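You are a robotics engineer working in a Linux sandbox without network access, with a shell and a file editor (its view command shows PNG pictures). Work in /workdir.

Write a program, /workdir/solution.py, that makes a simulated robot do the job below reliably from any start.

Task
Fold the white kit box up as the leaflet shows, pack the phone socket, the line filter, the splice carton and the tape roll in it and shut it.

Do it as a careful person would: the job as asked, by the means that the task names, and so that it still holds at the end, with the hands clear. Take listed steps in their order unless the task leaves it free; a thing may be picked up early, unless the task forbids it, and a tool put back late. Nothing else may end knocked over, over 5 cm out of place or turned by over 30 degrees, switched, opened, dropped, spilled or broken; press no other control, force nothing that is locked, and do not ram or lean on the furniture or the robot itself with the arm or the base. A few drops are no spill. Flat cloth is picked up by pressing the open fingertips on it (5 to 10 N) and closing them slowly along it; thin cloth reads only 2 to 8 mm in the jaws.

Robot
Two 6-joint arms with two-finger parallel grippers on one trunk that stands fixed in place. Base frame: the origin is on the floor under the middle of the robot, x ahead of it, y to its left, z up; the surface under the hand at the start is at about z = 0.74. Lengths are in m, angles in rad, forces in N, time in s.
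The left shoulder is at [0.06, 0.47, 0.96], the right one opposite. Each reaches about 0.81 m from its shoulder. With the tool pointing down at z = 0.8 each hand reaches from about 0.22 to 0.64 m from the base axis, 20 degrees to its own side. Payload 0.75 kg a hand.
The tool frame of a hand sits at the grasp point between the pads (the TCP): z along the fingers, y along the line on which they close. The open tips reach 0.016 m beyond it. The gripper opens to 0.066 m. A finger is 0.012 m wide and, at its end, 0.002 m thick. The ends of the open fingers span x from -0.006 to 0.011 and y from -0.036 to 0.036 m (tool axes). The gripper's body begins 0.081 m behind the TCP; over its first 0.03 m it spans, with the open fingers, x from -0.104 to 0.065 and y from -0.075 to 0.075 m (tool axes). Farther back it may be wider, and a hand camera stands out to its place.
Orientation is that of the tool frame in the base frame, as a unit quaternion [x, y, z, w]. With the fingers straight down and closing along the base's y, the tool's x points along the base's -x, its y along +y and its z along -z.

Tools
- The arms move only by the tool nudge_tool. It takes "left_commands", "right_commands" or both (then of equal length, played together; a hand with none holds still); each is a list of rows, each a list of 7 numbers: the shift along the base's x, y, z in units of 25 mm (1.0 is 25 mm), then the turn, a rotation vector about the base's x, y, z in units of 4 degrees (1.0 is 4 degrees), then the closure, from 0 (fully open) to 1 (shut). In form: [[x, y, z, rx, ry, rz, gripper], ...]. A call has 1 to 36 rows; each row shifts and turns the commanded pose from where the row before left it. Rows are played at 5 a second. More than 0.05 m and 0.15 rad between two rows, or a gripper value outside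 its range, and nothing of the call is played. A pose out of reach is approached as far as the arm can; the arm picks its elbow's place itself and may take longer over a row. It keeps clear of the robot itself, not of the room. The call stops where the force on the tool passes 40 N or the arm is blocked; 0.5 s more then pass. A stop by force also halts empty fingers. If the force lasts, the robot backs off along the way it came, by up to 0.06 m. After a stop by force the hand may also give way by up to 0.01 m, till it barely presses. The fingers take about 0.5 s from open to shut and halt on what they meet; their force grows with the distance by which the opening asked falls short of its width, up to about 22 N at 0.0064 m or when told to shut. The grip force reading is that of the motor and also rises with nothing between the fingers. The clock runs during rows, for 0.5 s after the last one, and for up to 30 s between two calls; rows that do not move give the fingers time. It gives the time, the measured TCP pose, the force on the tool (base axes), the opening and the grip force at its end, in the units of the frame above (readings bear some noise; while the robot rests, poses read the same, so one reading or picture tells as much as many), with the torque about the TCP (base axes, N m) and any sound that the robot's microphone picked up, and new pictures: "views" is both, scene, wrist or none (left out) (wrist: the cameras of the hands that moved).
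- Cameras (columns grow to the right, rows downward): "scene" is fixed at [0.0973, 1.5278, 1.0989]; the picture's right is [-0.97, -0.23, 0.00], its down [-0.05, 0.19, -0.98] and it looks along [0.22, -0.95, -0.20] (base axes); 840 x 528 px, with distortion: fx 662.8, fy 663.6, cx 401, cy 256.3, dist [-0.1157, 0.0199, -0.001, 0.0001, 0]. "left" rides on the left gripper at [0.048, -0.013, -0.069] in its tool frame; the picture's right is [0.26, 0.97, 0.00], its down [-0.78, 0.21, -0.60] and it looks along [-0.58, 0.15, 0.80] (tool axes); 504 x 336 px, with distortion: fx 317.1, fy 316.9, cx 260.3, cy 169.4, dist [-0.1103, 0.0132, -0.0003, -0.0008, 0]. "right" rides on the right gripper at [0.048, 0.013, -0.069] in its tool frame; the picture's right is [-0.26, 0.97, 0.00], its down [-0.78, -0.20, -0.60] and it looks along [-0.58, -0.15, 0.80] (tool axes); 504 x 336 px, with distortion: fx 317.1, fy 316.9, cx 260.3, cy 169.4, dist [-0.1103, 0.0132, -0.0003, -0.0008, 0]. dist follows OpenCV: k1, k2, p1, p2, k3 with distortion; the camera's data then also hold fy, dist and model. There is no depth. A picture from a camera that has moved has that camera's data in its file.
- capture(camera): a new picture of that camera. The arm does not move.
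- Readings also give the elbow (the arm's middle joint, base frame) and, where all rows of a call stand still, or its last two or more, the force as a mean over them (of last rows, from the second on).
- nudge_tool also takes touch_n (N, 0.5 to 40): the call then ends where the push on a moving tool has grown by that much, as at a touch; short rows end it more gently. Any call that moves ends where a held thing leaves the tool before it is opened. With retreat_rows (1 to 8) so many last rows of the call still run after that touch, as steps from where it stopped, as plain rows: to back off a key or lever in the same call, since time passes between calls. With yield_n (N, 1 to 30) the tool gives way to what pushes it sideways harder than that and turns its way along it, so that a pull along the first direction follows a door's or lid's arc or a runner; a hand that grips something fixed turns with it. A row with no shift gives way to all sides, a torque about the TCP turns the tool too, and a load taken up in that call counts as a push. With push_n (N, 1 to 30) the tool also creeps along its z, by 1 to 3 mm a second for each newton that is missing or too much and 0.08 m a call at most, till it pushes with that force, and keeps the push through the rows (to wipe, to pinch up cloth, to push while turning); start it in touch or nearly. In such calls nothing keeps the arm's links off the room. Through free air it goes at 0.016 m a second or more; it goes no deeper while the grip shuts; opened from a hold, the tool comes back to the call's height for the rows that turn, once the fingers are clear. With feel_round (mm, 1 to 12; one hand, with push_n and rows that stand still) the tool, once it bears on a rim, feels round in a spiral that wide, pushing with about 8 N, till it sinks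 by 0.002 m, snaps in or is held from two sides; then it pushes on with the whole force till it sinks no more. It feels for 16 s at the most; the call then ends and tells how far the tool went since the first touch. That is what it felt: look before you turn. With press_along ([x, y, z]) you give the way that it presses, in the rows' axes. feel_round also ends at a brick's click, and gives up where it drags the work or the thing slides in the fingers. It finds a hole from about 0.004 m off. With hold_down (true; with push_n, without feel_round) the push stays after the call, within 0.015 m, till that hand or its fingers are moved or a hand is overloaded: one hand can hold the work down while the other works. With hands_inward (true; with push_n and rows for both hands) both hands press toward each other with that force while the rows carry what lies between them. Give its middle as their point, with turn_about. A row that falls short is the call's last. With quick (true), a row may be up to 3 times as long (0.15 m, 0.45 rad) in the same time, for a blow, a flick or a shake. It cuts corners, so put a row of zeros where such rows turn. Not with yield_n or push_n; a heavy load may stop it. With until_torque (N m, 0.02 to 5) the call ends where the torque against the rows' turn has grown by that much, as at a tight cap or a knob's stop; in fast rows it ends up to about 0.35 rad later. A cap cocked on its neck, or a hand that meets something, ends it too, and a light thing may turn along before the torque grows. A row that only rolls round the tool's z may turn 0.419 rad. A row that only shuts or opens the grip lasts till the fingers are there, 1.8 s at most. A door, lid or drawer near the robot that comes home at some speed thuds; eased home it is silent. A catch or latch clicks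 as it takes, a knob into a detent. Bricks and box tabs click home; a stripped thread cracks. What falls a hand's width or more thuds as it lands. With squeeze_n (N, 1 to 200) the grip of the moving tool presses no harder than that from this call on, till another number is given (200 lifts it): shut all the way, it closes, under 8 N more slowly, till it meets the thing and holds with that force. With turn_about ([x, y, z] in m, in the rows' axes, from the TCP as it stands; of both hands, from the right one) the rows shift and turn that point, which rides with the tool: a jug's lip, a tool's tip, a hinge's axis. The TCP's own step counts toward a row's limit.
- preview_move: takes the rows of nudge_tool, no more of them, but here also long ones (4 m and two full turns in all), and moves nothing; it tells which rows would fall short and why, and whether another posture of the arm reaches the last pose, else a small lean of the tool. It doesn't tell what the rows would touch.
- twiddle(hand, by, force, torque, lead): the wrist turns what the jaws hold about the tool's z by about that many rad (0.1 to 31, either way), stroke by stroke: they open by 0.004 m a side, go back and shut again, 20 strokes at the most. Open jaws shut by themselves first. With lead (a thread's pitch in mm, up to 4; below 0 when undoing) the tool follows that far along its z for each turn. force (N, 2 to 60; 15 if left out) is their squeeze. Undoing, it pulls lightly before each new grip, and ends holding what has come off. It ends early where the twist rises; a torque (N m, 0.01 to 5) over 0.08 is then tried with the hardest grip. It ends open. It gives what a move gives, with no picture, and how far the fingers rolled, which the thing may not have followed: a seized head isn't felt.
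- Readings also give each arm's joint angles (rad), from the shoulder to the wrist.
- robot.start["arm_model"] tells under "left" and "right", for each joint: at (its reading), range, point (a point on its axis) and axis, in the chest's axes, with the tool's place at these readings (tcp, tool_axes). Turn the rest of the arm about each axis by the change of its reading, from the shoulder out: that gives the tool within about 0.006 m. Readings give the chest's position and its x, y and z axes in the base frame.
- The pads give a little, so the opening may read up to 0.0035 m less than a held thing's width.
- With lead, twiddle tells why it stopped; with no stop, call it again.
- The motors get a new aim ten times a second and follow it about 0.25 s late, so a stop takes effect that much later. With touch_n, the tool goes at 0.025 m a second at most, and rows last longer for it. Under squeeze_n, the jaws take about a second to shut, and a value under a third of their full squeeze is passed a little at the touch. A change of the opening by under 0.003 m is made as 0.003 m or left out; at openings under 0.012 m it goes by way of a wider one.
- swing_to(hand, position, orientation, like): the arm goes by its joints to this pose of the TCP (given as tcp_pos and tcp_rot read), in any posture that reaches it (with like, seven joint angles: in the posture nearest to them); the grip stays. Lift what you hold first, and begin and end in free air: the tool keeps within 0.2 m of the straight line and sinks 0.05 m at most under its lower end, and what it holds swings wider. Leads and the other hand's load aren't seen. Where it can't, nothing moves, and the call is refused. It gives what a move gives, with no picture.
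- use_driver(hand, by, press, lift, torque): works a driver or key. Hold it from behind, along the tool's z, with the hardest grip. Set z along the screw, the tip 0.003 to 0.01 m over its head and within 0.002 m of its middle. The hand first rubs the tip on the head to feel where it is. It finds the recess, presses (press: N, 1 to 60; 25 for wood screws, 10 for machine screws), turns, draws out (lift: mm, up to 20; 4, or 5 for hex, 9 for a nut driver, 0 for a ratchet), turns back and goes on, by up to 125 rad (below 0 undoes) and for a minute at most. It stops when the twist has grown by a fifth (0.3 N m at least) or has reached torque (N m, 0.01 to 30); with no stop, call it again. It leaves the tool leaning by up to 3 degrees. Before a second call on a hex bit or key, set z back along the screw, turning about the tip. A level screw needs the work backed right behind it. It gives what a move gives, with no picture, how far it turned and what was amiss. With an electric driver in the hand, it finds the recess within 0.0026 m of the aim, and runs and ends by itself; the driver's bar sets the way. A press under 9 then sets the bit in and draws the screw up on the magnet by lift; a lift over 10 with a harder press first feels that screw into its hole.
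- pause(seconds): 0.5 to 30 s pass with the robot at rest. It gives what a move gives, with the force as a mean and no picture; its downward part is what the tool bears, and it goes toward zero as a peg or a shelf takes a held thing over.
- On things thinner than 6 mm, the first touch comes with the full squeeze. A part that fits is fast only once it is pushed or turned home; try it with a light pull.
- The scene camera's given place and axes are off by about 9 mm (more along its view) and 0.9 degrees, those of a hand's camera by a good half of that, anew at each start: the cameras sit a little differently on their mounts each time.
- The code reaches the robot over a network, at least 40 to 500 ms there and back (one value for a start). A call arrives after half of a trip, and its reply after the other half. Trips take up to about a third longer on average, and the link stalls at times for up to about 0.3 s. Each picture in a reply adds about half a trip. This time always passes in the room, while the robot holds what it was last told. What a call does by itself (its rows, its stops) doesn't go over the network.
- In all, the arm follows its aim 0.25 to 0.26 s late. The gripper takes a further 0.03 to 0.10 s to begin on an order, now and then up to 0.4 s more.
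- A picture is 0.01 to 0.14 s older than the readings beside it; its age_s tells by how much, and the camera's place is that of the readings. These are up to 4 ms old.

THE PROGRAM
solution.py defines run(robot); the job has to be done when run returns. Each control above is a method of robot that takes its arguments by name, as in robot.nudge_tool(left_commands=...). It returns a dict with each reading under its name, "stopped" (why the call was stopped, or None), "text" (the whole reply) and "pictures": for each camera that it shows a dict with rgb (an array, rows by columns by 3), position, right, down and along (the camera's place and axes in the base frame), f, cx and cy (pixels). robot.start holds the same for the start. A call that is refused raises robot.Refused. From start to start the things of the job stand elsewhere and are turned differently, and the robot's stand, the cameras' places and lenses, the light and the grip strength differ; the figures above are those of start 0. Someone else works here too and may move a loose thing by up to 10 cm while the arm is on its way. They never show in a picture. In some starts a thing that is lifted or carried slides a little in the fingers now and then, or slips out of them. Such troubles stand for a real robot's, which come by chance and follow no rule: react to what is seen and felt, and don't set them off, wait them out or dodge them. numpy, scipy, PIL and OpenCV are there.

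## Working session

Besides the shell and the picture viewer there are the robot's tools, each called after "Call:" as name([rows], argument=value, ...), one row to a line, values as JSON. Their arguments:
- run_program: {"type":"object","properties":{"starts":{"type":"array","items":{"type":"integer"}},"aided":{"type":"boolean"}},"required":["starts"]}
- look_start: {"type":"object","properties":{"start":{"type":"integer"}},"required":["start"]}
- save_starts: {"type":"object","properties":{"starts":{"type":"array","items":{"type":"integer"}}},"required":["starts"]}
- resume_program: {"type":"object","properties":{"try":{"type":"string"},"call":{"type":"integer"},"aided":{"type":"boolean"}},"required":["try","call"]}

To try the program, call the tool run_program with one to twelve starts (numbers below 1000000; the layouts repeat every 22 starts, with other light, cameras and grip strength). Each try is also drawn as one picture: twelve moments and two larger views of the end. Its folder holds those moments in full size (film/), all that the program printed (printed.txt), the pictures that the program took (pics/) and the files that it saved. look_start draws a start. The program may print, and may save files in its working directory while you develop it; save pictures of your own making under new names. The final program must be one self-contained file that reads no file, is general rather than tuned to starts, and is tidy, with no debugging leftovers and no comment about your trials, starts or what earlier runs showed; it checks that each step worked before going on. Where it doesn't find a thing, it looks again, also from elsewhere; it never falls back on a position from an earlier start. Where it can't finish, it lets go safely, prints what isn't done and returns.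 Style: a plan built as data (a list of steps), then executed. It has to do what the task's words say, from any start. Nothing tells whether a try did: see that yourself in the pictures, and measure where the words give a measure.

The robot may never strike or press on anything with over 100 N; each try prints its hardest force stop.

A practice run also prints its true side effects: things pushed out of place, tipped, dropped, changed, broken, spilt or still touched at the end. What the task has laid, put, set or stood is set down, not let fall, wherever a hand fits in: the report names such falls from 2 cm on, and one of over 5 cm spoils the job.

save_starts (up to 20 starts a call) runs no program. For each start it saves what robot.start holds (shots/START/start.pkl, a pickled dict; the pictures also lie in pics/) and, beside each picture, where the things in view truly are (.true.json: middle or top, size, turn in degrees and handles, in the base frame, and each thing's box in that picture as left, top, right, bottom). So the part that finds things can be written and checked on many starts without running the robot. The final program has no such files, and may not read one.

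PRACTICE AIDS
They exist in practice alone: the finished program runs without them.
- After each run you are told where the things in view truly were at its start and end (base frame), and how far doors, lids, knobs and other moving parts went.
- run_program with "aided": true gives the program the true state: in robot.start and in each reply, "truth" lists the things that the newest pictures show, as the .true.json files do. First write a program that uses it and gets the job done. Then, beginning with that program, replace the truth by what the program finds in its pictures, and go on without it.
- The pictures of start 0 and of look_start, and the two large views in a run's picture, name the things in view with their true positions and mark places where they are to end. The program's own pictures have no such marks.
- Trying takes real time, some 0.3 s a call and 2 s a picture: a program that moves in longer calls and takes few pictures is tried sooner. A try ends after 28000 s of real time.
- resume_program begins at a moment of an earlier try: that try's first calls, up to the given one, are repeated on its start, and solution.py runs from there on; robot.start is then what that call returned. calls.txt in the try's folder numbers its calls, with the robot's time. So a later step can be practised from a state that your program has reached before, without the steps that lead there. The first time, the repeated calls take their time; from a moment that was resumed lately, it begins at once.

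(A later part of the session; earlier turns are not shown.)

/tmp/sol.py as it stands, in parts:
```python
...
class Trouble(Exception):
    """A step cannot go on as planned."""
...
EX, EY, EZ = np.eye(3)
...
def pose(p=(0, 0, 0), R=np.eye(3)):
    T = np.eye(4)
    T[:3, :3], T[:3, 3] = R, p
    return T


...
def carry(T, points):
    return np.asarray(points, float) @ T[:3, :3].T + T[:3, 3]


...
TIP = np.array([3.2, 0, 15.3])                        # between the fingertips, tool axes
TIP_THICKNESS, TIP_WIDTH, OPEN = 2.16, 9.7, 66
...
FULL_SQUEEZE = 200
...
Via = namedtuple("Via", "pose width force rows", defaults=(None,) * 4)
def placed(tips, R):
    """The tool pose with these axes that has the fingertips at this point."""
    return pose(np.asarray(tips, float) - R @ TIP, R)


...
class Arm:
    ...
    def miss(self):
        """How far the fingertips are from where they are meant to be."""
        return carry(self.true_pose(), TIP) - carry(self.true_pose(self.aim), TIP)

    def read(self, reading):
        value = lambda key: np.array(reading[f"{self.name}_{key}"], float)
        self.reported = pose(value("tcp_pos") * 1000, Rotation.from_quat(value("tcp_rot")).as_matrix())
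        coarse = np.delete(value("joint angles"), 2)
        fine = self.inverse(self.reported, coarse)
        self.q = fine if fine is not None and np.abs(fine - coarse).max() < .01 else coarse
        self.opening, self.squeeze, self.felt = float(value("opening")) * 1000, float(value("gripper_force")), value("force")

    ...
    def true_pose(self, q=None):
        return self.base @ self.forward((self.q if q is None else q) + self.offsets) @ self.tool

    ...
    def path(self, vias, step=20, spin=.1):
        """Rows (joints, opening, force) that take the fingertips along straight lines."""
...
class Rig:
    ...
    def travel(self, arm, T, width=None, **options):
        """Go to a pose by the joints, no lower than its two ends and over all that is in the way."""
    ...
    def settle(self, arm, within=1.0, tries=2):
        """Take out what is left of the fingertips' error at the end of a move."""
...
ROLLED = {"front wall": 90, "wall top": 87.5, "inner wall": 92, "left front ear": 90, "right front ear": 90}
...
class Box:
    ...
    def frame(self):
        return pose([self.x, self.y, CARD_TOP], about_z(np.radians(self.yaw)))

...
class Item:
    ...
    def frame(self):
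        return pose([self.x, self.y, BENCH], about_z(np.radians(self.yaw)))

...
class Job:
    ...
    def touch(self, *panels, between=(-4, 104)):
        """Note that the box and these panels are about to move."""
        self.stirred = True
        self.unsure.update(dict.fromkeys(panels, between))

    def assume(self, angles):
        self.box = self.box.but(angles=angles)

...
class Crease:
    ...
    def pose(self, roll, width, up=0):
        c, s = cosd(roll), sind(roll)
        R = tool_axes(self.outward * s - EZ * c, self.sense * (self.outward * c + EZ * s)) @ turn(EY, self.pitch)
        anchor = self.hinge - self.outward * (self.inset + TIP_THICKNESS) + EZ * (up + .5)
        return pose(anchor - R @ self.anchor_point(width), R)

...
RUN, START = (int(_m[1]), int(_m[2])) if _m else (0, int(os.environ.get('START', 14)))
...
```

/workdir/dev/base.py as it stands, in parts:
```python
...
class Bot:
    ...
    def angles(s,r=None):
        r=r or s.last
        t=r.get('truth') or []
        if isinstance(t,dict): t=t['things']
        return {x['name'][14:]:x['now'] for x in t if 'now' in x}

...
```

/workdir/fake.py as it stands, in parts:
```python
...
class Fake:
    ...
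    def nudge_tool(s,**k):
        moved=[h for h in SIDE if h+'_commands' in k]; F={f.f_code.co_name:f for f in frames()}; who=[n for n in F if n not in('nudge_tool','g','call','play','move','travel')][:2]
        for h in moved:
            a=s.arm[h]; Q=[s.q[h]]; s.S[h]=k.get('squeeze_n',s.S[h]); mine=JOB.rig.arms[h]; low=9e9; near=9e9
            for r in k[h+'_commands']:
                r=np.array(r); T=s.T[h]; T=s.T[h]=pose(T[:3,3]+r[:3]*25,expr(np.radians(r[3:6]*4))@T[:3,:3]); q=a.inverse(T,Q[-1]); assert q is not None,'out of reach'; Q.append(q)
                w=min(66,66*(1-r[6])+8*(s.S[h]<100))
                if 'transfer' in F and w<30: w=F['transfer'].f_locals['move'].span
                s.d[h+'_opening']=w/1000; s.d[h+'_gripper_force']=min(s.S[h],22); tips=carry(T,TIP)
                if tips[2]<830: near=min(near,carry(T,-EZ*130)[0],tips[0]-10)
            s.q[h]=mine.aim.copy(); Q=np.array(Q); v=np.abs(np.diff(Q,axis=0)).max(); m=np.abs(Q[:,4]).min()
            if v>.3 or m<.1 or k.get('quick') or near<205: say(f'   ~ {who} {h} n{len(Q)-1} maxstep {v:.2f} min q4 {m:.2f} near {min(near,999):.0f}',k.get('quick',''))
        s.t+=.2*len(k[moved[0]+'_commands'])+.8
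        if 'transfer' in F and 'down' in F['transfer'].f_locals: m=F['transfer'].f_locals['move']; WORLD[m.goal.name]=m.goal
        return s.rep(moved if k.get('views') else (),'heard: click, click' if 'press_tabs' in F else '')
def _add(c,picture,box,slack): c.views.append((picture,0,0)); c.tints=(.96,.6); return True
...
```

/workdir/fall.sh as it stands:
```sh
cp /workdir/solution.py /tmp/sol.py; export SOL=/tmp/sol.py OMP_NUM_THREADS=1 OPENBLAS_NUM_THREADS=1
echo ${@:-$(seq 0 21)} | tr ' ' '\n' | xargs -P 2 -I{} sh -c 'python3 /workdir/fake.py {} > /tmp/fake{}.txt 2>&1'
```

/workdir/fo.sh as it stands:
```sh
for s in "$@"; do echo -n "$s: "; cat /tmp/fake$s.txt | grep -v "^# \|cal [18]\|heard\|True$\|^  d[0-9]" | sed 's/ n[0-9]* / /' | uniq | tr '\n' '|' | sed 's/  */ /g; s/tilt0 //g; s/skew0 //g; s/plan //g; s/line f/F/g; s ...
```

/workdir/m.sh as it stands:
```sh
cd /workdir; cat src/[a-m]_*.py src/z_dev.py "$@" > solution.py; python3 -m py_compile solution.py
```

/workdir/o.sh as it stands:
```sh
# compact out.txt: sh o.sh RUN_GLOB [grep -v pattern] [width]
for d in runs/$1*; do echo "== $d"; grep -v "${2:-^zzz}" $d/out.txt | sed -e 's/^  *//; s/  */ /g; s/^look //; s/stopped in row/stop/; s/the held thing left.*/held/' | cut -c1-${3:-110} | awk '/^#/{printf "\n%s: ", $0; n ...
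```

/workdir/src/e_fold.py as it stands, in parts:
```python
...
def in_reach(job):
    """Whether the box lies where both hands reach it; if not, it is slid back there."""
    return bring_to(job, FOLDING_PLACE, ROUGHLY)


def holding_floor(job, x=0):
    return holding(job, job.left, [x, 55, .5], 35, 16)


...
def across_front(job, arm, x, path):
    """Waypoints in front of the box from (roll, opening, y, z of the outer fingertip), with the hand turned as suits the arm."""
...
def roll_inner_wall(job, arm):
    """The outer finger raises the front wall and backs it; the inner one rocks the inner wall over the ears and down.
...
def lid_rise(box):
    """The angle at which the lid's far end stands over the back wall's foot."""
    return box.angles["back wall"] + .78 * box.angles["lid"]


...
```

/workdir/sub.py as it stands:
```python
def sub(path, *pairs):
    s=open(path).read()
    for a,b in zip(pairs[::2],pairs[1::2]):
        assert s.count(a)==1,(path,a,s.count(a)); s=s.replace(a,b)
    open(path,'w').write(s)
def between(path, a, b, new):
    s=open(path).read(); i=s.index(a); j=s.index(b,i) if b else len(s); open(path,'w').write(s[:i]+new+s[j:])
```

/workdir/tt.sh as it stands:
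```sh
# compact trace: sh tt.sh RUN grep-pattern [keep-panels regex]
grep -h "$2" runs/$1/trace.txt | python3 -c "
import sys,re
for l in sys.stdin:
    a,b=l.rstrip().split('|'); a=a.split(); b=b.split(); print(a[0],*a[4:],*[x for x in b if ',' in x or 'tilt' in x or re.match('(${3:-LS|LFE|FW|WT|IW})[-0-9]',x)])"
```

Call:
resume_program(try="062_start127", call=326, aided=true)

```text
start 127: the program ran to its end; ended at 1333 s after 114 calls; force stops 0; side effects: none; picture: runs/063_start127/film.png
truly, at the start (base frame, m): white kit box middle [0.37, 0.104, 0.741], turned -16.0 degrees; phone socket middle [0.334, -0.176, 0.752], turned -156.0 degrees; white kit box inside top [0.37, 0.105, 0.742], turned -16.0 degrees; line filter middle [0.653, -0.176, 0.751], turned -7.0 degrees; splice carton middle [0.448, -0.131, 0.752], turned -95.0 degrees; tape roll middle [0.522, -0.146, 0.749], turned -77.0 degrees; white kit box left side middle [0.257, 0.136, 0.741], turned to 0.0 degrees (shut 90.0, open 0.0); white kit box front wall middle [0.337, -0.012, 0.741], turned to -0.0 degrees (shut 90.0, open 0.0); white kit box back wall middle [0.403, 0.22, 0.741], turned to -0.0 degrees (shut 90.0, open 0.0); white kit box left front ear middle [0.224, 0.02, 0.741], turned to -0.0 degrees (shut 90.0, open 0.0); white kit box wall top middle [0.329, -0.039, 0.741], turned to -0.0 degrees (shut 90.0, open 0.0); white kit box left back ear middle [0.291, 0.252, 0.741], turned to 0.0 degrees (shut 90.0, open 0.0); white kit box right side middle [0.483, 0.072, 0.741], turned to 0.0 degrees (shut 90.0, open 0.0); white kit box inner wall middle [0.321, -0.066, 0.741], turned to -0.0 degrees (shut 90.0, open 0.0); white kit box right front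 ear middle [0.449, -0.045, 0.741], turned to -0.0 degrees (shut 90.0, open 0.0); white kit box right back ear middle [0.515, 0.187, 0.741], turned to 0.0 degrees (shut 90.0, open 0.0)
truly, at the end (base frame, m): white kit box middle [0.375, 0.136, 0.741], turned 0.0 degrees; phone socket middle [0.334, -0.176, 0.752], turned -156.0 degrees; white kit box inside top [0.375, 0.137, 0.742], turned 0.0 degrees; line filter middle [0.653, -0.176, 0.751], turned -7.0 degrees; splice carton middle [0.469, -0.14, 0.752], turned -115.0 degrees; tape roll middle [0.522, -0.146, 0.749], turned -77.0 degrees; white kit box back wall middle [0.375, 0.257, 0.741], turned to 0.1 degrees (shut 90.0, open 0.0); white kit box right side middle [0.467, 0.136, 0.767], turned to 89.1 degrees (shut 90.0, open 0.0); white kit box left side middle [0.284, 0.136, 0.767], turned to 89.1 degrees (shut 90.0, open 0.0); white kit box right back ear middle [0.468, 0.256, 0.767], turned to -2.7 degrees (shut 90.0, open 0.0); white kit box left back ear middle [0.28, 0.255, 0.767], turned to -6.6 degrees (shut 90.0, open 0.0); white kit box wall top middle [0.375, 0.043, 0.793], turned to 85.6 degrees (shut 90.0, open 0.0); white kit box inner wall middle [0.375, 0.046, 0.768], turned to 93.6 degrees (shut 90.0, open 0.0); white kit box front wall middle [0.375, 0.041, 0.767], turned to 89.5 degrees (shut 90.0, open 0.0); white kit box right front ear middle [0.438, 0.044, 0.767], turned to 89.6 degrees (shut 90.0, open 0.0); white kit box left front ear middle [0.313, 0.043, 0.767], turned to 89.6 degrees (shut 90.0, open 0.0)
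truly, parts that move: white kit box left side turns from 90 (shut) to 0 (open) degrees: 0 at the start, 0 to 145.4 on the way, 89.1 at the end; white kit box front wall turns from 90 (shut) to 0 (open) degrees: -0 at the start, -0.1 to 94 on the way, 89.5 at the end; white kit box back wall turns from 90 (shut) to 0 (open) degrees: -0 at the start, -0.7 to 0.4 on the way, 0.1 at the end; white kit box left front ear turns from 90 (shut) to 0 (open) degrees: -0 at the start, -19.6 to 135.8 on the way, 89.6 at the end; white kit box wall top turns from 90 (shut) to 0 (open) degrees: -0 at the start, -0 to 101.4 on the way, 85.6 at the end; white kit box left back ear turns from 90 (shut) to 0 (open) degrees: 0 at the start, -19.7 to 0.1 on the way, -6.6 at the end; white kit box right side turns from 90 (shut) to 0 (open) degrees: 0 at the start, 0 to 144 on the way, 89.1 at the end; white kit box inner wall turns from 90 (shut) to 0 (open) degrees: -0 at the start, -0.1 to 100.6 on the way, 93.6 at the end
```

```bash
cd /workdir && cat > rl.sh <<'E'
# roll trace: sh rl.sh RUN
sh tt.sh $1 "roll_inner_wall\|press_tabs\|scoop" 'LS|RS|LFE|RFE|FW|WT|IW' | sed 's/ LS\([0-9]*\) RS\([0-9]*\)/ S\1,\2/; s/ LFE\([0-9]*\) RFE\([0-9]*\)/ E\1,\2/; s/ [-0-9.]*,[-0-9.]*,[-0-9.]* / /; s/ g0//'
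E
sh o.sh 063; sh rl.sh 063_start127
```

```text
== runs/063_start127

# 18 inner wall rolled and its tabs home c326 t942: c369 0.97 d1.2 -0.1,0.7,-0.2 FW48/49 WT103/107 LS82/82 RS82/82 LFE80/81 RFE79/81 | c370+ 0.90 d1.0 0.2,1.6,-0.2 FW50/49 WT100/107 LS82/82 RS82/82 LFE77/81 RFE82/81 | c414 0.97 d2.7 0.6,0.0,-0.3 FW88/90 WT24/179 LS89/89 RS89/89 LFE81/90 RFE81/90 | c415+ 0.76 d1.6 0.5,-0.1,-0.0 FW88 WT61/88 LS89/89 RS89/89 LFE81 RFE81 | c416++ 0.86 d0.7 0.6,0.2,0.0 FW89 WT55/88 LS89/89 RS89/89 LFE82 RFE82 | ! 423 heard: click, click | 
# 19 back ears in c440 t1332: real 770 sim 1332.5 | LS89 RS89 LFE90 RFE90 LBE-7 RBE-3 FW90 WT86 IW94 | 
20:43:51
c331 r[-10,-181,68]e[0,0,0] w65.9/66 F7 S71,70 E69,69 FW9 WT50 IW11
c332 r[-9,-109,35]e[1,-1,0] w65.9/66 F7 S71,70 E69,69 FW26 WT50 IW10
c333 r[-8,-92,65]e[2,-3,-2] w65.9/66 F4 S69,68 E82,81 FW70 WT50 IW10
c334 r[-7,-79,70]e[3,-4,0] w65.9/66 F11 S70,69 E102,103 FW89 WT41 IW9
c335 r[-7,-83,62]e[3,-3,1] w45.6/46 F3 S71,70 E103,104 FW91 WT38 IW8
c336 r[-6,-73,58]e[4,5,14] w34.4/35 F17 S81,81 E113,114 FW94 WT52 IW21
c337 r[-10,-88,67]e[0,0,0] w65.9/66 F12 S81,79 E87,86 FW76 WT48 IW10
c338 r[-6,-78,69]e[4,-3,0] w65.9/66 F11 S81,79 E97,99 FW91 WT44 IW10
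c339 r[-8,-82,61]e[2,-2,0] w45.9/46 F3 S79,79 E101,101 FW92 WT43 IW10
c340 r[-7,-88,52]e[3,1,4] w19.5/19 g1 F5 S80,80 E100,101 FW92 WT44 IW10
c341 r[-6,-93,43]e[4,-3,-2] w18.1/17 g4 F10 S90,90 E89,91 FW86 WT90 IW16
c342 r[-8,-78,46]e[2,1,2] w36.0/35 F10 S89,89 E90,90 FW90 WT82 IW16
c343 r[-5,-85,34]e[5,-1,8] w19.5/26 g7 F21 S90,90 E90,90 FW90 WT100 IW40
c344 r[-9,-83,11]e[1,3,4] w22.0/22 F16 S90,90 E90,90 FW90 WT100 IW59
c345 r[-10,-90,11]e[0,2,4] w12.9/12 g2 F4 S89,89 E90,90 FW89 WT77 IW96
c346 r[-10,-90,9]e[0,2,2] w9.8/0 g7 F11 S89,89 E90,90 FW89 WT75 IW100
c347 r[-9,-90,85]e[1,3,3] w29.5/30 F6 S89,89 E90,90 FW89 WT75 IW101
c348 r[1,-89,78]e[1,1,3] w63.6/66 F3 S89,89 E90,90 FW89 WT75 IW100
c349 r[1,-89,62]e[1,1,2] w63.6/66 F3 S89,89 E90,90 FW89 WT75 IW100
c350 r[1,-90,57]e[1,0,-2] w63.6/66 F17 S89,89 E90,90 FW89 WT75 IW100
c351 r[-1,-90,56]e[-1,0,-3] w63.6/66 F20 S89,89 E90,90 FW89 WT75 IW100
c352 r[-1,-91,53]e[-1,-1,-1] w65.7/66 F26 S89,89 E90,90 FW89 WT75 IW100
c353 r[-1,-89,72]e[-1,1,-3] w65.9/66 F5 S89,89 E90,90 FW89 WT75 IW100
c354 r[20,-90,75]e[0,0,-1] w65.9/66 F11 S89,89 E90,90 FW89 WT75 IW100
c355 r[20,-89,61]e[0,1,2] w65.9/66 F4 S89,89 E90,90 FW89 WT75 IW100
c356 r[19,-90,58]e[-1,0,-1] w65.9/66 F12 S89,89 E90,90 FW89 WT75 IW100
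c357 r[19,-91,58]e[-1,-1,-1] w65.9/66 F6 S89,89 E90,90 FW89 WT75 IW100
c358 r[20,-91,53]e[0,-1,-1] w65.9/66 F21 S89,89 E90,90 FW89 WT75 IW99
c359 r[22,-89,76]e[2,1,0] w65.9/66 F6 S89,89 E90,90 FW89 WT75 IW100
c360 r[-20,-88,79]e[0,2,3] w65.9/66 F4 S89,89 E90,90 FW89 WT75 IW100
c361 r[-20,-89,61]e[0,1,2] w65.9/66 F4 S89,89 E90,90 FW89 WT75 IW100
c362 r[-22,-90,58]e[-2,0,-1] w65.9/66 F4 S88,88 E89,89 FW87 WT64 IW74
c363 r[-19,-89,60]e[1,1,0] w65.9/66 F6 S83,83 E83,83 FW53 WT52 IW56
c364 r[-19,-90,52]e[1,0,-1] w65.9/66 F22 S91,91 E88,88 FW51 WT51 IW67
c365 r[-18,-89,78]e[2,1,3] w65.9/66 F7 S82,82 E81,81 FW50 WT51 IW56
c377 r[-11,-182,70]e[-1,-1,2] w65.9/66 F8 S82,82 E81,81 FW49 WT51 IW56
c378 r[-11,-108,37]e[-1,1,2] w65.9/66 F6 S82,82 E83,84 FW57 WT50 IW53
c379 r[-10,-90,65]e[0,-2,-2] w65.9/66 F3 S79,79 E89,89 FW71 WT44 IW49
c380 r[-8,-77,69]e[2,-2,-1] w65.9/66 F12 S81,81 E107,108 FW91 WT37 IW46
c381 r[-8,-82,60]e[2,-2,-1] w46.1/46 F3 S82,82 E104,104 FW91 WT37 IW46
c382 r[-6,-76,50]e[4,2,6] w34.9/35 F12 S84,84 E99,99 FW91 WT36 IW58
c383 r[-10,-87,68]e[0,1,1] w65.9/66 F12 S83,83 E87,87 FW76 WT42 IW53
c384 r[-7,-77,70]e[3,-2,0] w65.9/66 F11 S84,84 E99,101 FW91 WT41 IW51
c385 r[-6,-82,61]e[4,-2,0] w46.5/46 g1 F4 S84,84 E93,93 FW90 WT43 IW50
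c386 r[-7,-89,50]e[3,0,2] w18.3/19 F4 S84,84 E91,91 FW88 WT44 IW50
c387 r[-7,-90,45]e[3,-1,0] w16.9/17 g4 F11 S85,85 E90,90 FW88 WT42 IW74
c388 r[-9,-79,44]e[1,-1,0] w33.3/35 F16 S85,85 E90,90 FW88 WT51 IW58
c389 r[-7,-81,33]e[3,2,8] w26.0/26 g1 F14 S86,86 E92,92 FW90 WT51 IW83
c390 r[-9,-83,12]e[1,3,5] w20.9/22 F17 S88,88 E90,90 FW89 WT77 IW84
c391 r[-9,-89,10]e[1,4,3] w12.5/12 g1 F22 S89,89 E90,90 FW89 WT76 IW98
c392 r[-10,-91,5]e[0,2,-2] w6.2/0 g6 F11 S89,89 E90,90 FW90 WT85 IW95
c393 r[-9,-90,84]e[1,2,2] w30.0/30 F4 S89,89 E90,90 FW90 WT85 IW94
c394 r[1,-89,78]e[1,1,2] w64.0/66 F3 S89,89 E90,90 FW90 WT85 IW94
c395 r[1,-89,61]e[1,1,2] w64.0/66 F3 S89,89 E90,90 FW90 WT85 IW94
c396 r[0,-91,57]e[0,-1,-3] w64.0/66 F4 S89,89 E90,90 FW90 WT85 IW94
c397 r[-1,-90,57]e[-1,0,-2] w64.0/66 F14 S89,89 E90,90 FW90 WT85 IW94
c398 r[-1,-91,52]e[-1,-1,-2] w64.1/66 F22 S89,89 E90,90 FW90 WT86 IW93
c399 r[-1,-90,78]e[-1,0,2] w64.0/66 F5 S89,89 E90,90 FW90 WT86 IW93
c400 r[20,-88,77]e[0,2,2] w64.0/66 F3 S89,89 E90,90 FW90 WT86 IW93
c401 r[19,-88,60]e[-1,2,1] w64.0/66 F4 S89,89 E90,90 FW90 WT86 IW93
c402 r[20,-89,58]e[0,1,-2] w64.0/66 F22 S89,89 E90,90 FW90 WT86 IW93
c403 r[20,-90,59]e[0,0,-1] w64.0/66 F22 S89,89 E90,90 FW90 WT86 IW93
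c404 r[20,-92,52]e[0,-2,-2] w64.0/66 F22 S89,89 E90,90 FW89 WT87 IW92
c405 r[21,-90,77]e[1,0,2] w64.0/66 F5 S89,89 E90,90 FW90 WT87 IW92
c406 r[-18,-90,77]e[2,0,2] w64.0/66 F3 S89,89 E90,90 FW90 WT87 IW92
c407 r[-20,-90,58]e[0,0,-1] w64.0/66 F6 S89,89 E90,90 FW90 WT87 IW92
c408 r[-20,-91,57]e[0,-1,-2] w64.0/66 F13 S89,89 E90,90 FW90 WT87 IW92
c409 r[-19,-89,61]e[1,1,2] w64.0/66 F5 S89,89 E90,90 FW90 WT87 IW92
c410 r[-19,-90,52]e[1,0,-1] w64.0/66 F24 S89,89 E90,90 FW89 WT87 IW92
c411 r[-20,-88,78]e[0,2,2] w64.0/66 F5 S89,89 E90,90 FW90 WT88 IW92
c422 r[-11,-180,70]e[-1,2,2] w64.0/66 F9 S89,89 E90,90 FW90 WT88 IW92
c423 r[-11,-106,37]e[-1,2,2] w64.0/66 F5 S89,89 E90,90 FW90 WT87 IW92
c424 r[-10,-87,69]e[0,1,2] w64.0/66 F4 S89,89 E90,90 FW90 WT87 IW92
c425 r[-7,-79,67]e[3,-3,-2] w64.5/66 g1 F15 S89,89 E90,90 FW90 WT87 IW92
c426 r[-6,-83,63]e[4,-2,2] w45.6/46 F4 S89,89 E90,90 FW90 WT87 IW92
c427 r[-9,-77,46]e[1,2,2] w36.4/35 F15 S89,89 E90,90 FW90 WT87 IW92
c428 r[-11,-86,69]e[-1,2,2] w65.7/66 F11 S89,89 E90,90 FW90 WT87 IW93
c429 r[-8,-77,68]e[2,-1,-2] w65.9/66 g1 F13 S89,89 E90,90 FW90 WT87 IW93
c430 r[-6,-82,62]e[4,-1,1] w46.3/46 F4 S89,89 E90,90 FW90 WT87 IW93
c431 r[-8,-88,50]e[2,2,2] w18.1/19 F5 S89,89 E90,90 FW90 WT87 IW93
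c432 r[-11,-89,40]e[-1,0,-5] w18.6/17 g5 F6 S89,89 E90,90 FW90 WT87 IW92
c433 r[-10,-76,46]e[0,2,2] w35.7/35 F15 S89,89 E90,90 FW90 WT87 IW92
c434 r[-10,-81,28]e[0,2,2] w26.0/26 F15 S89,89 E90,90 FW90 WT86 IW93
c435 r[-10,-84,9]e[0,2,2] w23.0/22 F18 S89,89 E90,90 FW90 WT86 IW93
c436 r[-8,-91,9]e[2,1,2] w12.5/12 F15 S89,89 E90,90 FW90 WT86 IW93
c437 r[-9,-91,7]e[1,2,0] w6.0/0 g8 F11 S89,89 E90,90 FW90 WT86 IW94
c438 r[-8,-91,83]e[2,2,1] w29.7/30 F5 S89,89 E90,90 FW90 WT86 IW94
```

```bash
cd /workdir
cat > /tmp/e3.py <<'E'
from sub import *
E_='src/e_fold.py'
between(E_,'def roll_inner_wall(','def lid_rise(','''def roll_inner_wall(job, arm):
    """The outer finger raises the front wall and backs it; the inner one rocks the inner wall over the ears and down.

    The ears stand proud till the sides are upright, so in every other rock the inner finger bears on the wall's top.
    """
    move = partial(job.rig.move, arm, step=7, spin=.07)
    stages = dict(
        above=[(45, 66, -205, 45)],
        under=[(45, 66, -175, 12), (45, 66, -158, 3.5), (45, 66, -138, 3.5), (45, 66, -132, 12),
               (46, 66, -128, 27), (52, 66, -119, 36), (58, 66, -106, 39)],
        upright=[(60, 66, -92, 41)],
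        narrow=[(60, 46, -92, 41)],
        level=[(40, 45, -93, 41), (26, 41, -94, 40), (12, 35, -95.5, 40)],
        bear=[(58, 30, -94, 41), (54, 19, -95, 40), (48, 17, -95, 39), (30, 24, -95.5, 39), (12, 35, -95.5, 40)],
        ease=[(30, 42, -96, 40), (58, 48, -96, 40), (58, 66, -97, 40), (58, 66, -105, 39)],
        down=[(10, 33, -96, 33), (8, 26, -96, 24), (4, 23, -96, 13), (0, 22, -97, 7)])
    vias = iter(across_front(job, arm, -10, sum(stages.values(), [])))
    stages = {name: [next(vias) for _ in path] for name, path in stages.items()}
    stages["bear"] = [via._replace(force=-EZ * force, rows=5) for via, force in zip(stages["bear"], (0, 0, 11, 3, 0))]
    stages["bear"].insert(3, Via(rows=2))
    job.rig.travel(arm, stages["above"][0].pose, OPEN, squeeze_n=FULL_SQUEEZE)
    job.assume({"front wall": 50, "wall top": 75})
    for name in ("left side", "right side", "left front ear", "right front ear"):
        job.touch(name, between=(68, 92))
        job.assume({name: 80})
    for rock in range(6):
        for name in ("ease" if rock else "under", "upright", "narrow", "bear" if rock % 2 else "level"):
            move(*stages[name], Via())
        if rock and arm.miss()[2] < 7.5:
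            break
    move(*stages["down"][:2], Via())
    if arm.miss()[2] > 22:
        raise Trouble("the inner wall sits on the ears")
    move(*stages["down"][2:], Via())


def click_tabs(job, arm, low):
    """Pinch the double wall shut at its foot, ease the grip so that the tabs drop into their slots, and press them home from above."""
    rig, inward = job.rig, job.box.frame[:3, 1]
    for squeeze in (6, 9, 12):
        rig.move(arm, Via(low, 0, rows=5), Via(rows=3), squeeze_n=FULL_SQUEEZE)
        wall = carry(arm.true_pose(), TIP) - carry(low, TIP)
        rig.move(arm, Via(width=5.4, rows=2), Via(force=-EZ * 10, rows=2), Via(rows=4))
        rig.move(arm, Via(width=11, force=EZ * 0, rows=4), Via(rows=1))
        rig.move(arm, Via(width=0, rows=3), Via(rows=4), Via(force=-EZ * 12, rows=2), Via(rows=3), squeeze_n=squeeze)
        shut = arm.opening < 7.2
        rig.move(arm, Via(width=12, rows=4), Via(force=EZ * 0, rows=1))
        if shut:
            break
    above = pose(inward * (wall @ inward) + EZ * 62) @ low
    rig.move(arm, Via(width=24, rows=2), above, squeeze_n=FULL_SQUEEZE)
    for offset in (3.2, 4.7, 1.7):
        if rig.clicks < 2:
            T = pose(inward * offset - EZ * 15) @ above
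            rig.move(arm, Via(width=2, rows=3), pose(EZ * 7) @ T, Via())
            rig.settle(arm, .8)
            rig.move(arm, Via(T, rows=1), Via(force=-EZ * 21, rows=5), Via(rows=3), may_stop=True)
            rig.move(arm, Via(force=EZ * 0, rows=2), above)


def inner_wall_rolled(job):
    if job.rig.clicks >= 2:
        job.unsure = {}
        job.assume({**ROLLED, "left side": 89.5, "right side": 89.5})
        return True
    if in_reach(job):
        with holding_floor(job) as arm:
            job.touch("front wall", "wall top", between=(-4, 180))
            if job.box.angles["front wall"] < 80:
                roll_inner_wall(job, arm)
            else:
                above, astride = across_front(job, arm, -10, [(0, 34, -109, 80), (0, 34, -107, 7)])
                job.rig.travel(arm, above.pose, above.width, squeeze_n=FULL_SQUEEZE)
                job.rig.move(arm, astride, Via())
            click_tabs(job, arm, placed(carry(job.box.frame, [-10, -92.5, 7]), arm.true_pose(arm.aim)[:3, :3]))


''')
E
python3 - <<'E'
import sys; sys.path.insert(0,'/workdir'); exec(open('/tmp/e3.py').read())
E
sed -i "s/'press_tabs' in F/'click_tabs' in F/" fake.py; sed -i 's/press_tabs/click_tabs/' rl.sh; sh m.sh && sh fall.sh 17 7 && sh fo.sh 17 7
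```

```text
17: The box is folded, packed and shut.| l S None| r S -> 338,-24| l S -> 414,87| l F None| r F tilt24 -> 338,-24| l F -> 343,104| l C None| r C -> 338,-24| l C -> 430,162| l T None| r T -> 338,-24| l T -> 352,169|real 22 sim 1262.000000000001 |||

7: The box is folded, packed and shut.| l F -> 350,636| l S tilt12 -> 470,636| l C tilt45 skew16 -> 398,708| l S -> 414,87| l F -> 343,104| l C -> 430,162| l T None| r T tilt24 skew30 -> 338,-24| l T -> 352,169|real 22 sim 1342.599999999999 |||
```

```bash
cd /workdir && ls && wc -l solution.py src/*.py && cat m.sh && tail -5 solution.py
```

```text
__pycache__
an1.py
an10.py
an11.py
an12.py
an13.py
an14.py
an15.py
an16.py
an2.py
an20.py
an21.py
an22.py
an23.py
an24.py
an25.py
an26.py
an27.py
an28.py
an29.py
an3.py
an30.py
an31.py
an32.py
an33.py
an4.py
an40.py
an41.py
an42.py
an43.py
an44.py
an45.py
an46.py
an47.py
an48.py
an49.py
an5.py
an50.py
an6.py
an7.py
an8.py
an9.py
b.sh
cal.py
dev
ds.py
fake.py
fall.sh
fit1.pkl
fit_005_start14.pkl
fit_005_start20.pkl
fo.sh
geo.py
last.sh
last2.sh
lay.py
lk.py
m.sh
mont.py
o.sh
old
pics
replay.py
rl.sh
rp.py
runs
shots
solution.py
src
start0
sub.py
t1.py
t2.py
t3.py
tr.py
tt.sh
v
vis0.py
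vis1.py
  2148 solution.py
   379 src/a_motion.py
   642 src/b_vision.py
   222 src/c_setup.py
   210 src/d_strokes.py
   286 src/e_fold.py
   218 src/f_pack.py
    56 src/g_plan.py
     3 src/x1.py
     6 src/x10.py
    23 src/x11.py
    11 src/x2.py
    17 src/x3.py
    48 src/x4.py
    62 src/x5.py
    12 src/x6.py
    81 src/x7.py
    77 src/x8.py
    11 src/x9.py
   135 src/z_dev.py
  4647 total
cd /workdir; cat src/[a-m]_*.py src/z_dev.py "$@" > solution.py; python3 -m py_compile solution.py
    Job.__init__ = init
    try: _run(L)
    except KeyboardInterrupt: pass
    except Exception: say(traceback.format_exc()[-900:])
    finally: pickle.dump(LOOKS, open('looks.pkl', 'wb')); pickle.dump(STATES, open('states.pkl', 'wb')); pickle.dump(L.log, open('log.pkl', 'wb')); say('real', round(time.time() - t), 'sim', JOB.rig.reply.get('time_s'), '|', angles_text(L.truth))
```

Call:
run_program(starts=[127,122,123,111,126,116,118,120,112,113,117,131], aided=true)

```text
start 127: the program ran to its end; ended at 1636 s after 562 calls; force stops 0; side effects: none; picture: runs/064_start127/film.png
truly, at the start (base frame, m): white kit box middle [0.37, 0.104, 0.741], turned -16.0 degrees; phone socket middle [0.334, -0.176, 0.752], turned -156.0 degrees; white kit box inside top [0.37, 0.105, 0.742], turned -16.0 degrees; line filter middle [0.653, -0.176, 0.751], turned -7.0 degrees; splice carton middle [0.448, -0.131, 0.752], turned -95.0 degrees; tape roll middle [0.522, -0.146, 0.749], turned -77.0 degrees; white kit box left side middle [0.257, 0.136, 0.741], turned to 0.0 degrees (shut 90.0, open 0.0); white kit box front wall middle [0.337, -0.012, 0.741], turned to -0.0 degrees (shut 90.0, open 0.0); white kit box back wall middle [0.403, 0.22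, 0.741], turned to -0.0 degrees (shut 90.0, open 0.0); white kit box left front ear middle [0.224, 0.02, 0.741], turned to -0.0 degrees (shut 90.0, open 0.0); white kit box wall top middle [0.329, -0.039, 0.741], turned to -0.0 degrees (shut 90.0, open 0.0); white kit box left back ear middle [0.291, 0.252, 0.741], turned to 0.0 degrees (shut 90.0, open 0.0); white kit box right side middle [0.483, 0.072, 0.741], turned to 0.0 degrees (shut 90.0, open 0.0); white kit box inner wall middle [0.321, -0.066, 0.741], turned to -0.0 degrees (shut 90.0, open 0.0); white kit box right front ear middle [0.449, -0.045, 0.741], turned to -0.0 degrees (shut 90.0, open 0.0); white kit box right back ear middle [0.515, 0.187, 0.741], turned to 0.0 degrees (shut 90.0, open 0.0)
truly, at the end (base frame, m): white kit box inside top [0.381, 0.121, 0.742], turned -1.0 degrees; white kit box back wall middle [0.383, 0.215, 0.767], turned to 87.8 degrees (shut 90.0, open 0.0); white kit box lid middle [0.381, 0.125, 0.79], turned to 94.1 degrees (shut 90.0, open 0.0); white kit box left lid wing middle [0.294, 0.124, 0.769], turned to 89.7 degrees (shut 90.0, open 0.0); white kit box left side middle [0.291, 0.121, 0.767], turned to 91.0 degrees (shut 90.0, open 0.0); white kit box right lid wing middle [0.468, 0.12, 0.769], turned to 93.4 degrees (shut 90.0, open 0.0); white kit box right side middle [0.472, 0.118, 0.767], turned to 90.4 degrees (shut 90.0, open 0.0); white kit box wall top middle [0.38, 0.027, 0.793], turned to 89.2 degrees (shut 90.0, open 0.0); white kit box lid flap middle [0.38, 0.033, 0.765], turned to 85.8 degrees (shut 90.0, open 0.0); white kit box inner wall middle [0.38, 0.03, 0.767], turned to 90.0 degrees (shut 90.0, open 0.0)
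truly, parts that move: white kit box left side turns from 90 (shut) to 0 (open) degrees: 0 at the start, 0 to 146 on the way, 91 at the end; white kit box front wall turns from 90 (shut) to 0 (open) degrees: -0 at the start, -0.1 to 93.4 on the way, 89.5 at the end; white kit box back wall turns from 90 (shut) to 0 (open) degrees: -0 at the start, -1.1 to 90.5 on the way, 87.8 at the end; white kit box left front ear turns from 90 (shut) to 0 (open) degrees: -0 at the start, -21.5 to 136.3 on the way, 89.6 at the end; white kit box wall top turns from 90 (shut) to 0 (open) degrees: -0 at the start, -0.1 to 101.5 on the way, 89.2 at the end; white kit box left back ear turns from 90 (shut) to 0 (open) degrees: 0 at the start, -21.7 to 140.2 on the way, 89.5 at the end; white kit box right side turns from 90 (shut) to 0 (open) degrees: 0 at the start, 0 to 146.3 on the way, 90.4 at the end; white kit box inner wall turns from 90 (shut) to 0 (open) degrees: -0 at the start, -0.3 to 98.4 on the way, 90 at the end
way clear for the blank: the splice carton has slipped
phone socket packed: the phone socket has slipped
The box is folded, packed and shut.

start 122: the program ran to its end; ended at 863 s after 282 calls; force stops 0; side effects: none; picture: runs/064_start122/film.png
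truly, at the start (base frame, m): white kit box middle [0.486, 0.17, 0.741], turned 23.0 degrees; phone socket middle [0.322, -0.118, 0.752], turned -173.0 degrees; white kit box inside top [0.485, 0.171, 0.742], turned 23.0 degrees; line filter middle [0.399, -0.183, 0.751], turned 178.0 degrees; splice carton middle [0.417, -0.117, 0.752], turned 1.0 degrees; tape roll middle [0.598, -0.177, 0.749], turned -122.0 degrees; white kit box left side middle [0.378, 0.125, 0.741], turned to 0.0 degrees (shut 90.0, open 0.0); white kit box left back ear middle [0.332, 0.236, 0.741], turned to 0.0 degrees (shut 90.0, open 0.0); white kit box left front ear middle [0.424, 0.013, 0.741], turned to -0.0 degrees (shut 90.0, open 0.0); white kit box back wall middle [0.439, 0.281, 0.741], turned to -0.0 degrees (shut 90.0, open 0.0); white kit box front wall middle [0.532, 0.058, 0.741], turned to -0.0 degrees (shut 90.0, open 0.0); white kit box wall top middle [0.543, 0.032, 0.741], turned to -0.0 degrees (shut 90.0, open 0.0); white kit box left lid wing middle [0.293, 0.351, 0.741], turned to 0.0 degrees (shut 90.0, open 0.0); white kit box inner wall middle [0.554, 0.006, 0.741], turned to -0.0 degrees (shut 90.0, open 0.0); white kit box lid middle [0.395, 0.389, 0.741], turned to 0.0 degrees (shut 90.0, open 0.0); white kit box right side middle [0.594, 0.215, 0.741], turned to 0.0 degrees (shut 90.0, open 0.0)
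truly, at the end (base frame, m): white kit box middle [0.376, 0.151, 0.741], turned 6.0 degrees; phone socket middle [0.322, -0.118, 0.752], turned -173.0 degrees; white kit box inside top [0.376, 0.152, 0.742], turned 6.0 degrees; line filter middle [0.399, -0.183, 0.751], turned 178.0 degrees; splice carton middle [0.461, 0.626, 0.752], turned 64.0 degrees; tape roll middle [0.598, -0.177, 0.749], turned -122.0 degrees; white kit box inner wall middle [0.394, -0.025, 0.741], turned to -0.0 degrees (shut 90.0, open 0.0); white kit box wall top middle [0.392, 0.003, 0.741], turned to -0.0 degrees (shut 90.0, open 0.0); white kit box front wall middle [0.389, 0.031, 0.741], turned to 0.1 degrees (shut 90.0, open 0.0); white kit box right front ear middle [0.486, 0.041, 0.766], turned to -6.1 degrees (shut 90.0, open 0.0); white kit box left front ear middle [0.292, 0.02, 0.766], turned to -0.5 degrees (shut 90.0, open 0.0); white kit box right side middle [0.47, 0.161, 0.767], turned to 81.2 degrees (shut 90.0, open 0.0); white kit box left side middle [0.28, 0.141, 0.767], turned to 77.7 degrees (shut 90.0, open 0.0); white kit box back wall middle [0.363, 0.271, 0.741], turned to -0.1 degrees (shut 90.0, open 0.0); white kit box right back ear middle [0.461, 0.28, 0.766], turned to -6.1 degrees (shut 90.0, open 0.0); white kit box left back ear middle [0.267, 0.26, 0.766], turned to -0.4 degrees (shut 90.0, open 0.0)
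truly, parts that move: white kit box left side turns from 90 (shut) to 0 (open) degrees: 0 at the start, 0 to 145.1 on the way, 77.7 at the end; white kit box left back ear turns from 90 (shut) to 0 (open) degrees: 0 at the start, -14.5 to 0.2 on the way, -0.4 at the end; white kit box left front ear turns from 90 (shut) to 0 (open) degrees: -0 at the start, -14.5 to -0 on the way, -0.5 at the end; white kit box back wall turns from 90 (shut) to 0 (open) degrees: -0 at the start, -0.5 to 0.3 on the way, -0.1 at the end; white kit box front wall turns from 90 (shut) to 0 (open) degrees: -0 at the start, -0 to 0.5 on the way, 0.1 at the end; white kit box wall top turns from 90 (shut) to 0 (open) degrees: -0 at the start, -0.1 to -0 on the way, -0 at the end; white kit box left lid wing turns from 90 (shut) to 0 (open) degrees: 0 at the start, 0 to 159.8 on the way, 84.9 at the end; white kit box inner wall turns from 90 (shut) to 0 (open) degrees: -0 at the start, -0.1 to -0 on the way, -0 at the end
inner wall's edge raised: the left hand does not reach [399. -20. 761.]
inner wall's edge raised: the left hand does not reach [398. -20. 761.]

start 123: the program ran to its end; ended at 1609 s after 571 calls; force stops 0; side effects: none; picture: runs/064_start123/film.png
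truly, at the start (base frame, m): white kit box middle [0.472, 0.229, 0.741], turned 21.0 degrees; phone socket middle [0.477, -0.042, 0.752], turned -12.0 degrees; white kit box inside top [0.472, 0.231, 0.742], turned 21.0 degrees; line filter middle [0.307, 0.066, 0.751], turned -18.0 degrees; splice carton middle [0.31, -0.024, 0.752], turned 123.0 degrees; tape roll middle [0.606, -0.035, 0.749], turned -33.0 degrees; white kit box back wall middle [0.43, 0.342, 0.741], turned to -0.1 degrees (shut 90.0, open 0.0); white kit box left back ear middle [0.321, 0.301, 0.741], turned to -0.0 degrees (shut 90.0, open 0.0); white kit box left side middle [0.363, 0.188, 0.741], turned to -0.0 degrees (shut 90.0, open 0.0); white kit box left front ear middle [0.406, 0.075, 0.741], turned to 0.0 degrees (shut 90.0, open 0.0); white kit box right back ear middle [0.539, 0.383, 0.741], turned to -0.0 degrees (shut 90.0, open 0.0); white kit box right side middle [0.582, 0.271, 0.741], turned to -0.0 degrees (shut 90.0, open 0.0); white kit box lid middle [0.388, 0.452, 0.741], turned to 0.1 degrees (shut 90.0, open 0.0); white kit box left lid wing middle [0.286, 0.417, 0.741], turned to 0.0 degrees (shut 90.0, open 0.0); white kit box front wall middle [0.515, 0.116, 0.741], turned to 0.0 degrees (shut 90.0, open 0.0); white kit box wall top middle [0.525, 0.09, 0.741], turned to -0.0 degrees (shut 90.0, open 0.0)
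truly, at the end (base frame, m): white kit box back wall middle [0.384, 0.217, 0.767], turned to 87.8 degrees (shut 90.0, open 0.0); white kit box lid middle [0.384, 0.127, 0.79], turned to 94.0 degrees (shut 90.0, open 0.0); white kit box left lid wing middle [0.297, 0.124, 0.769], turned to 90.1 degrees (shut 90.0, open 0.0); white kit box left side middle [0.294, 0.121, 0.767], turned to 91.0 degrees (shut 90.0, open 0.0); white kit box right lid wing middle [0.472, 0.124, 0.769], turned to 90.4 degrees (shut 90.0, open 0.0); white kit box right side middle [0.475, 0.122, 0.767], turned to 91.0 degrees (shut 90.0, open 0.0); white kit box wall top middle [0.384, 0.029, 0.793], turned to 90.2 degrees (shut 90.0, open 0.0); white kit box lid flap middle [0.384, 0.036, 0.765], turned to 85.9 degrees (shut 90.0, open 0.0); white kit box inner wall middle [0.384, 0.032, 0.767], turned to 89.0 degrees (shut 90.0, open 0.0); white kit box front wall middle [0.384, 0.027, 0.767], turned to 89.5 degrees (shut 90.0, open 0.0)
truly, parts that move: white kit box back wall turns from 90 (shut) to 0 (open) degrees: -0.1 at the start, -1.3 to 90.5 on the way, 87.8 at the end; white kit box left back ear turns from 90 (shut) to 0 (open) degrees: -0 at the start, -18.2 to 141.6 on the way, 89.5 at the end; white kit box left side turns from 90 (shut) to 0 (open) degrees: -0 at the start, -0 to 145.1 on the way, 91 at the end; white kit box left front ear turns from 90 (shut) to 0 (open) degrees: 0 at the start, -18.2 to 135.8 on the way, 89.6 at the end; white kit box right back ear turns from 90 (shut) to 0 (open) degrees: -0 at the start, -21 to 142.2 on the way, 89.5 at the end; white kit box right side turns from 90 (shut) to 0 (open) degrees: -0 at the start, -0 to 146.4 on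 the way, 91 at the end; white kit box lid turns from 90 (shut) to 0 (open) degrees: 0.1 at the start, -4 to 94 on the way, 94 at the end; white kit box left lid wing turns from 90 (shut) to 0 (open) degrees: 0 at the start, 0 to 169.5 on the way, 90.1 at the end
The box is folded, packed and shut.

start 111: the program ran to its end; ended at 921 s after 321 calls; force stops 0; side effects: none; picture: runs/064_start111/film.png
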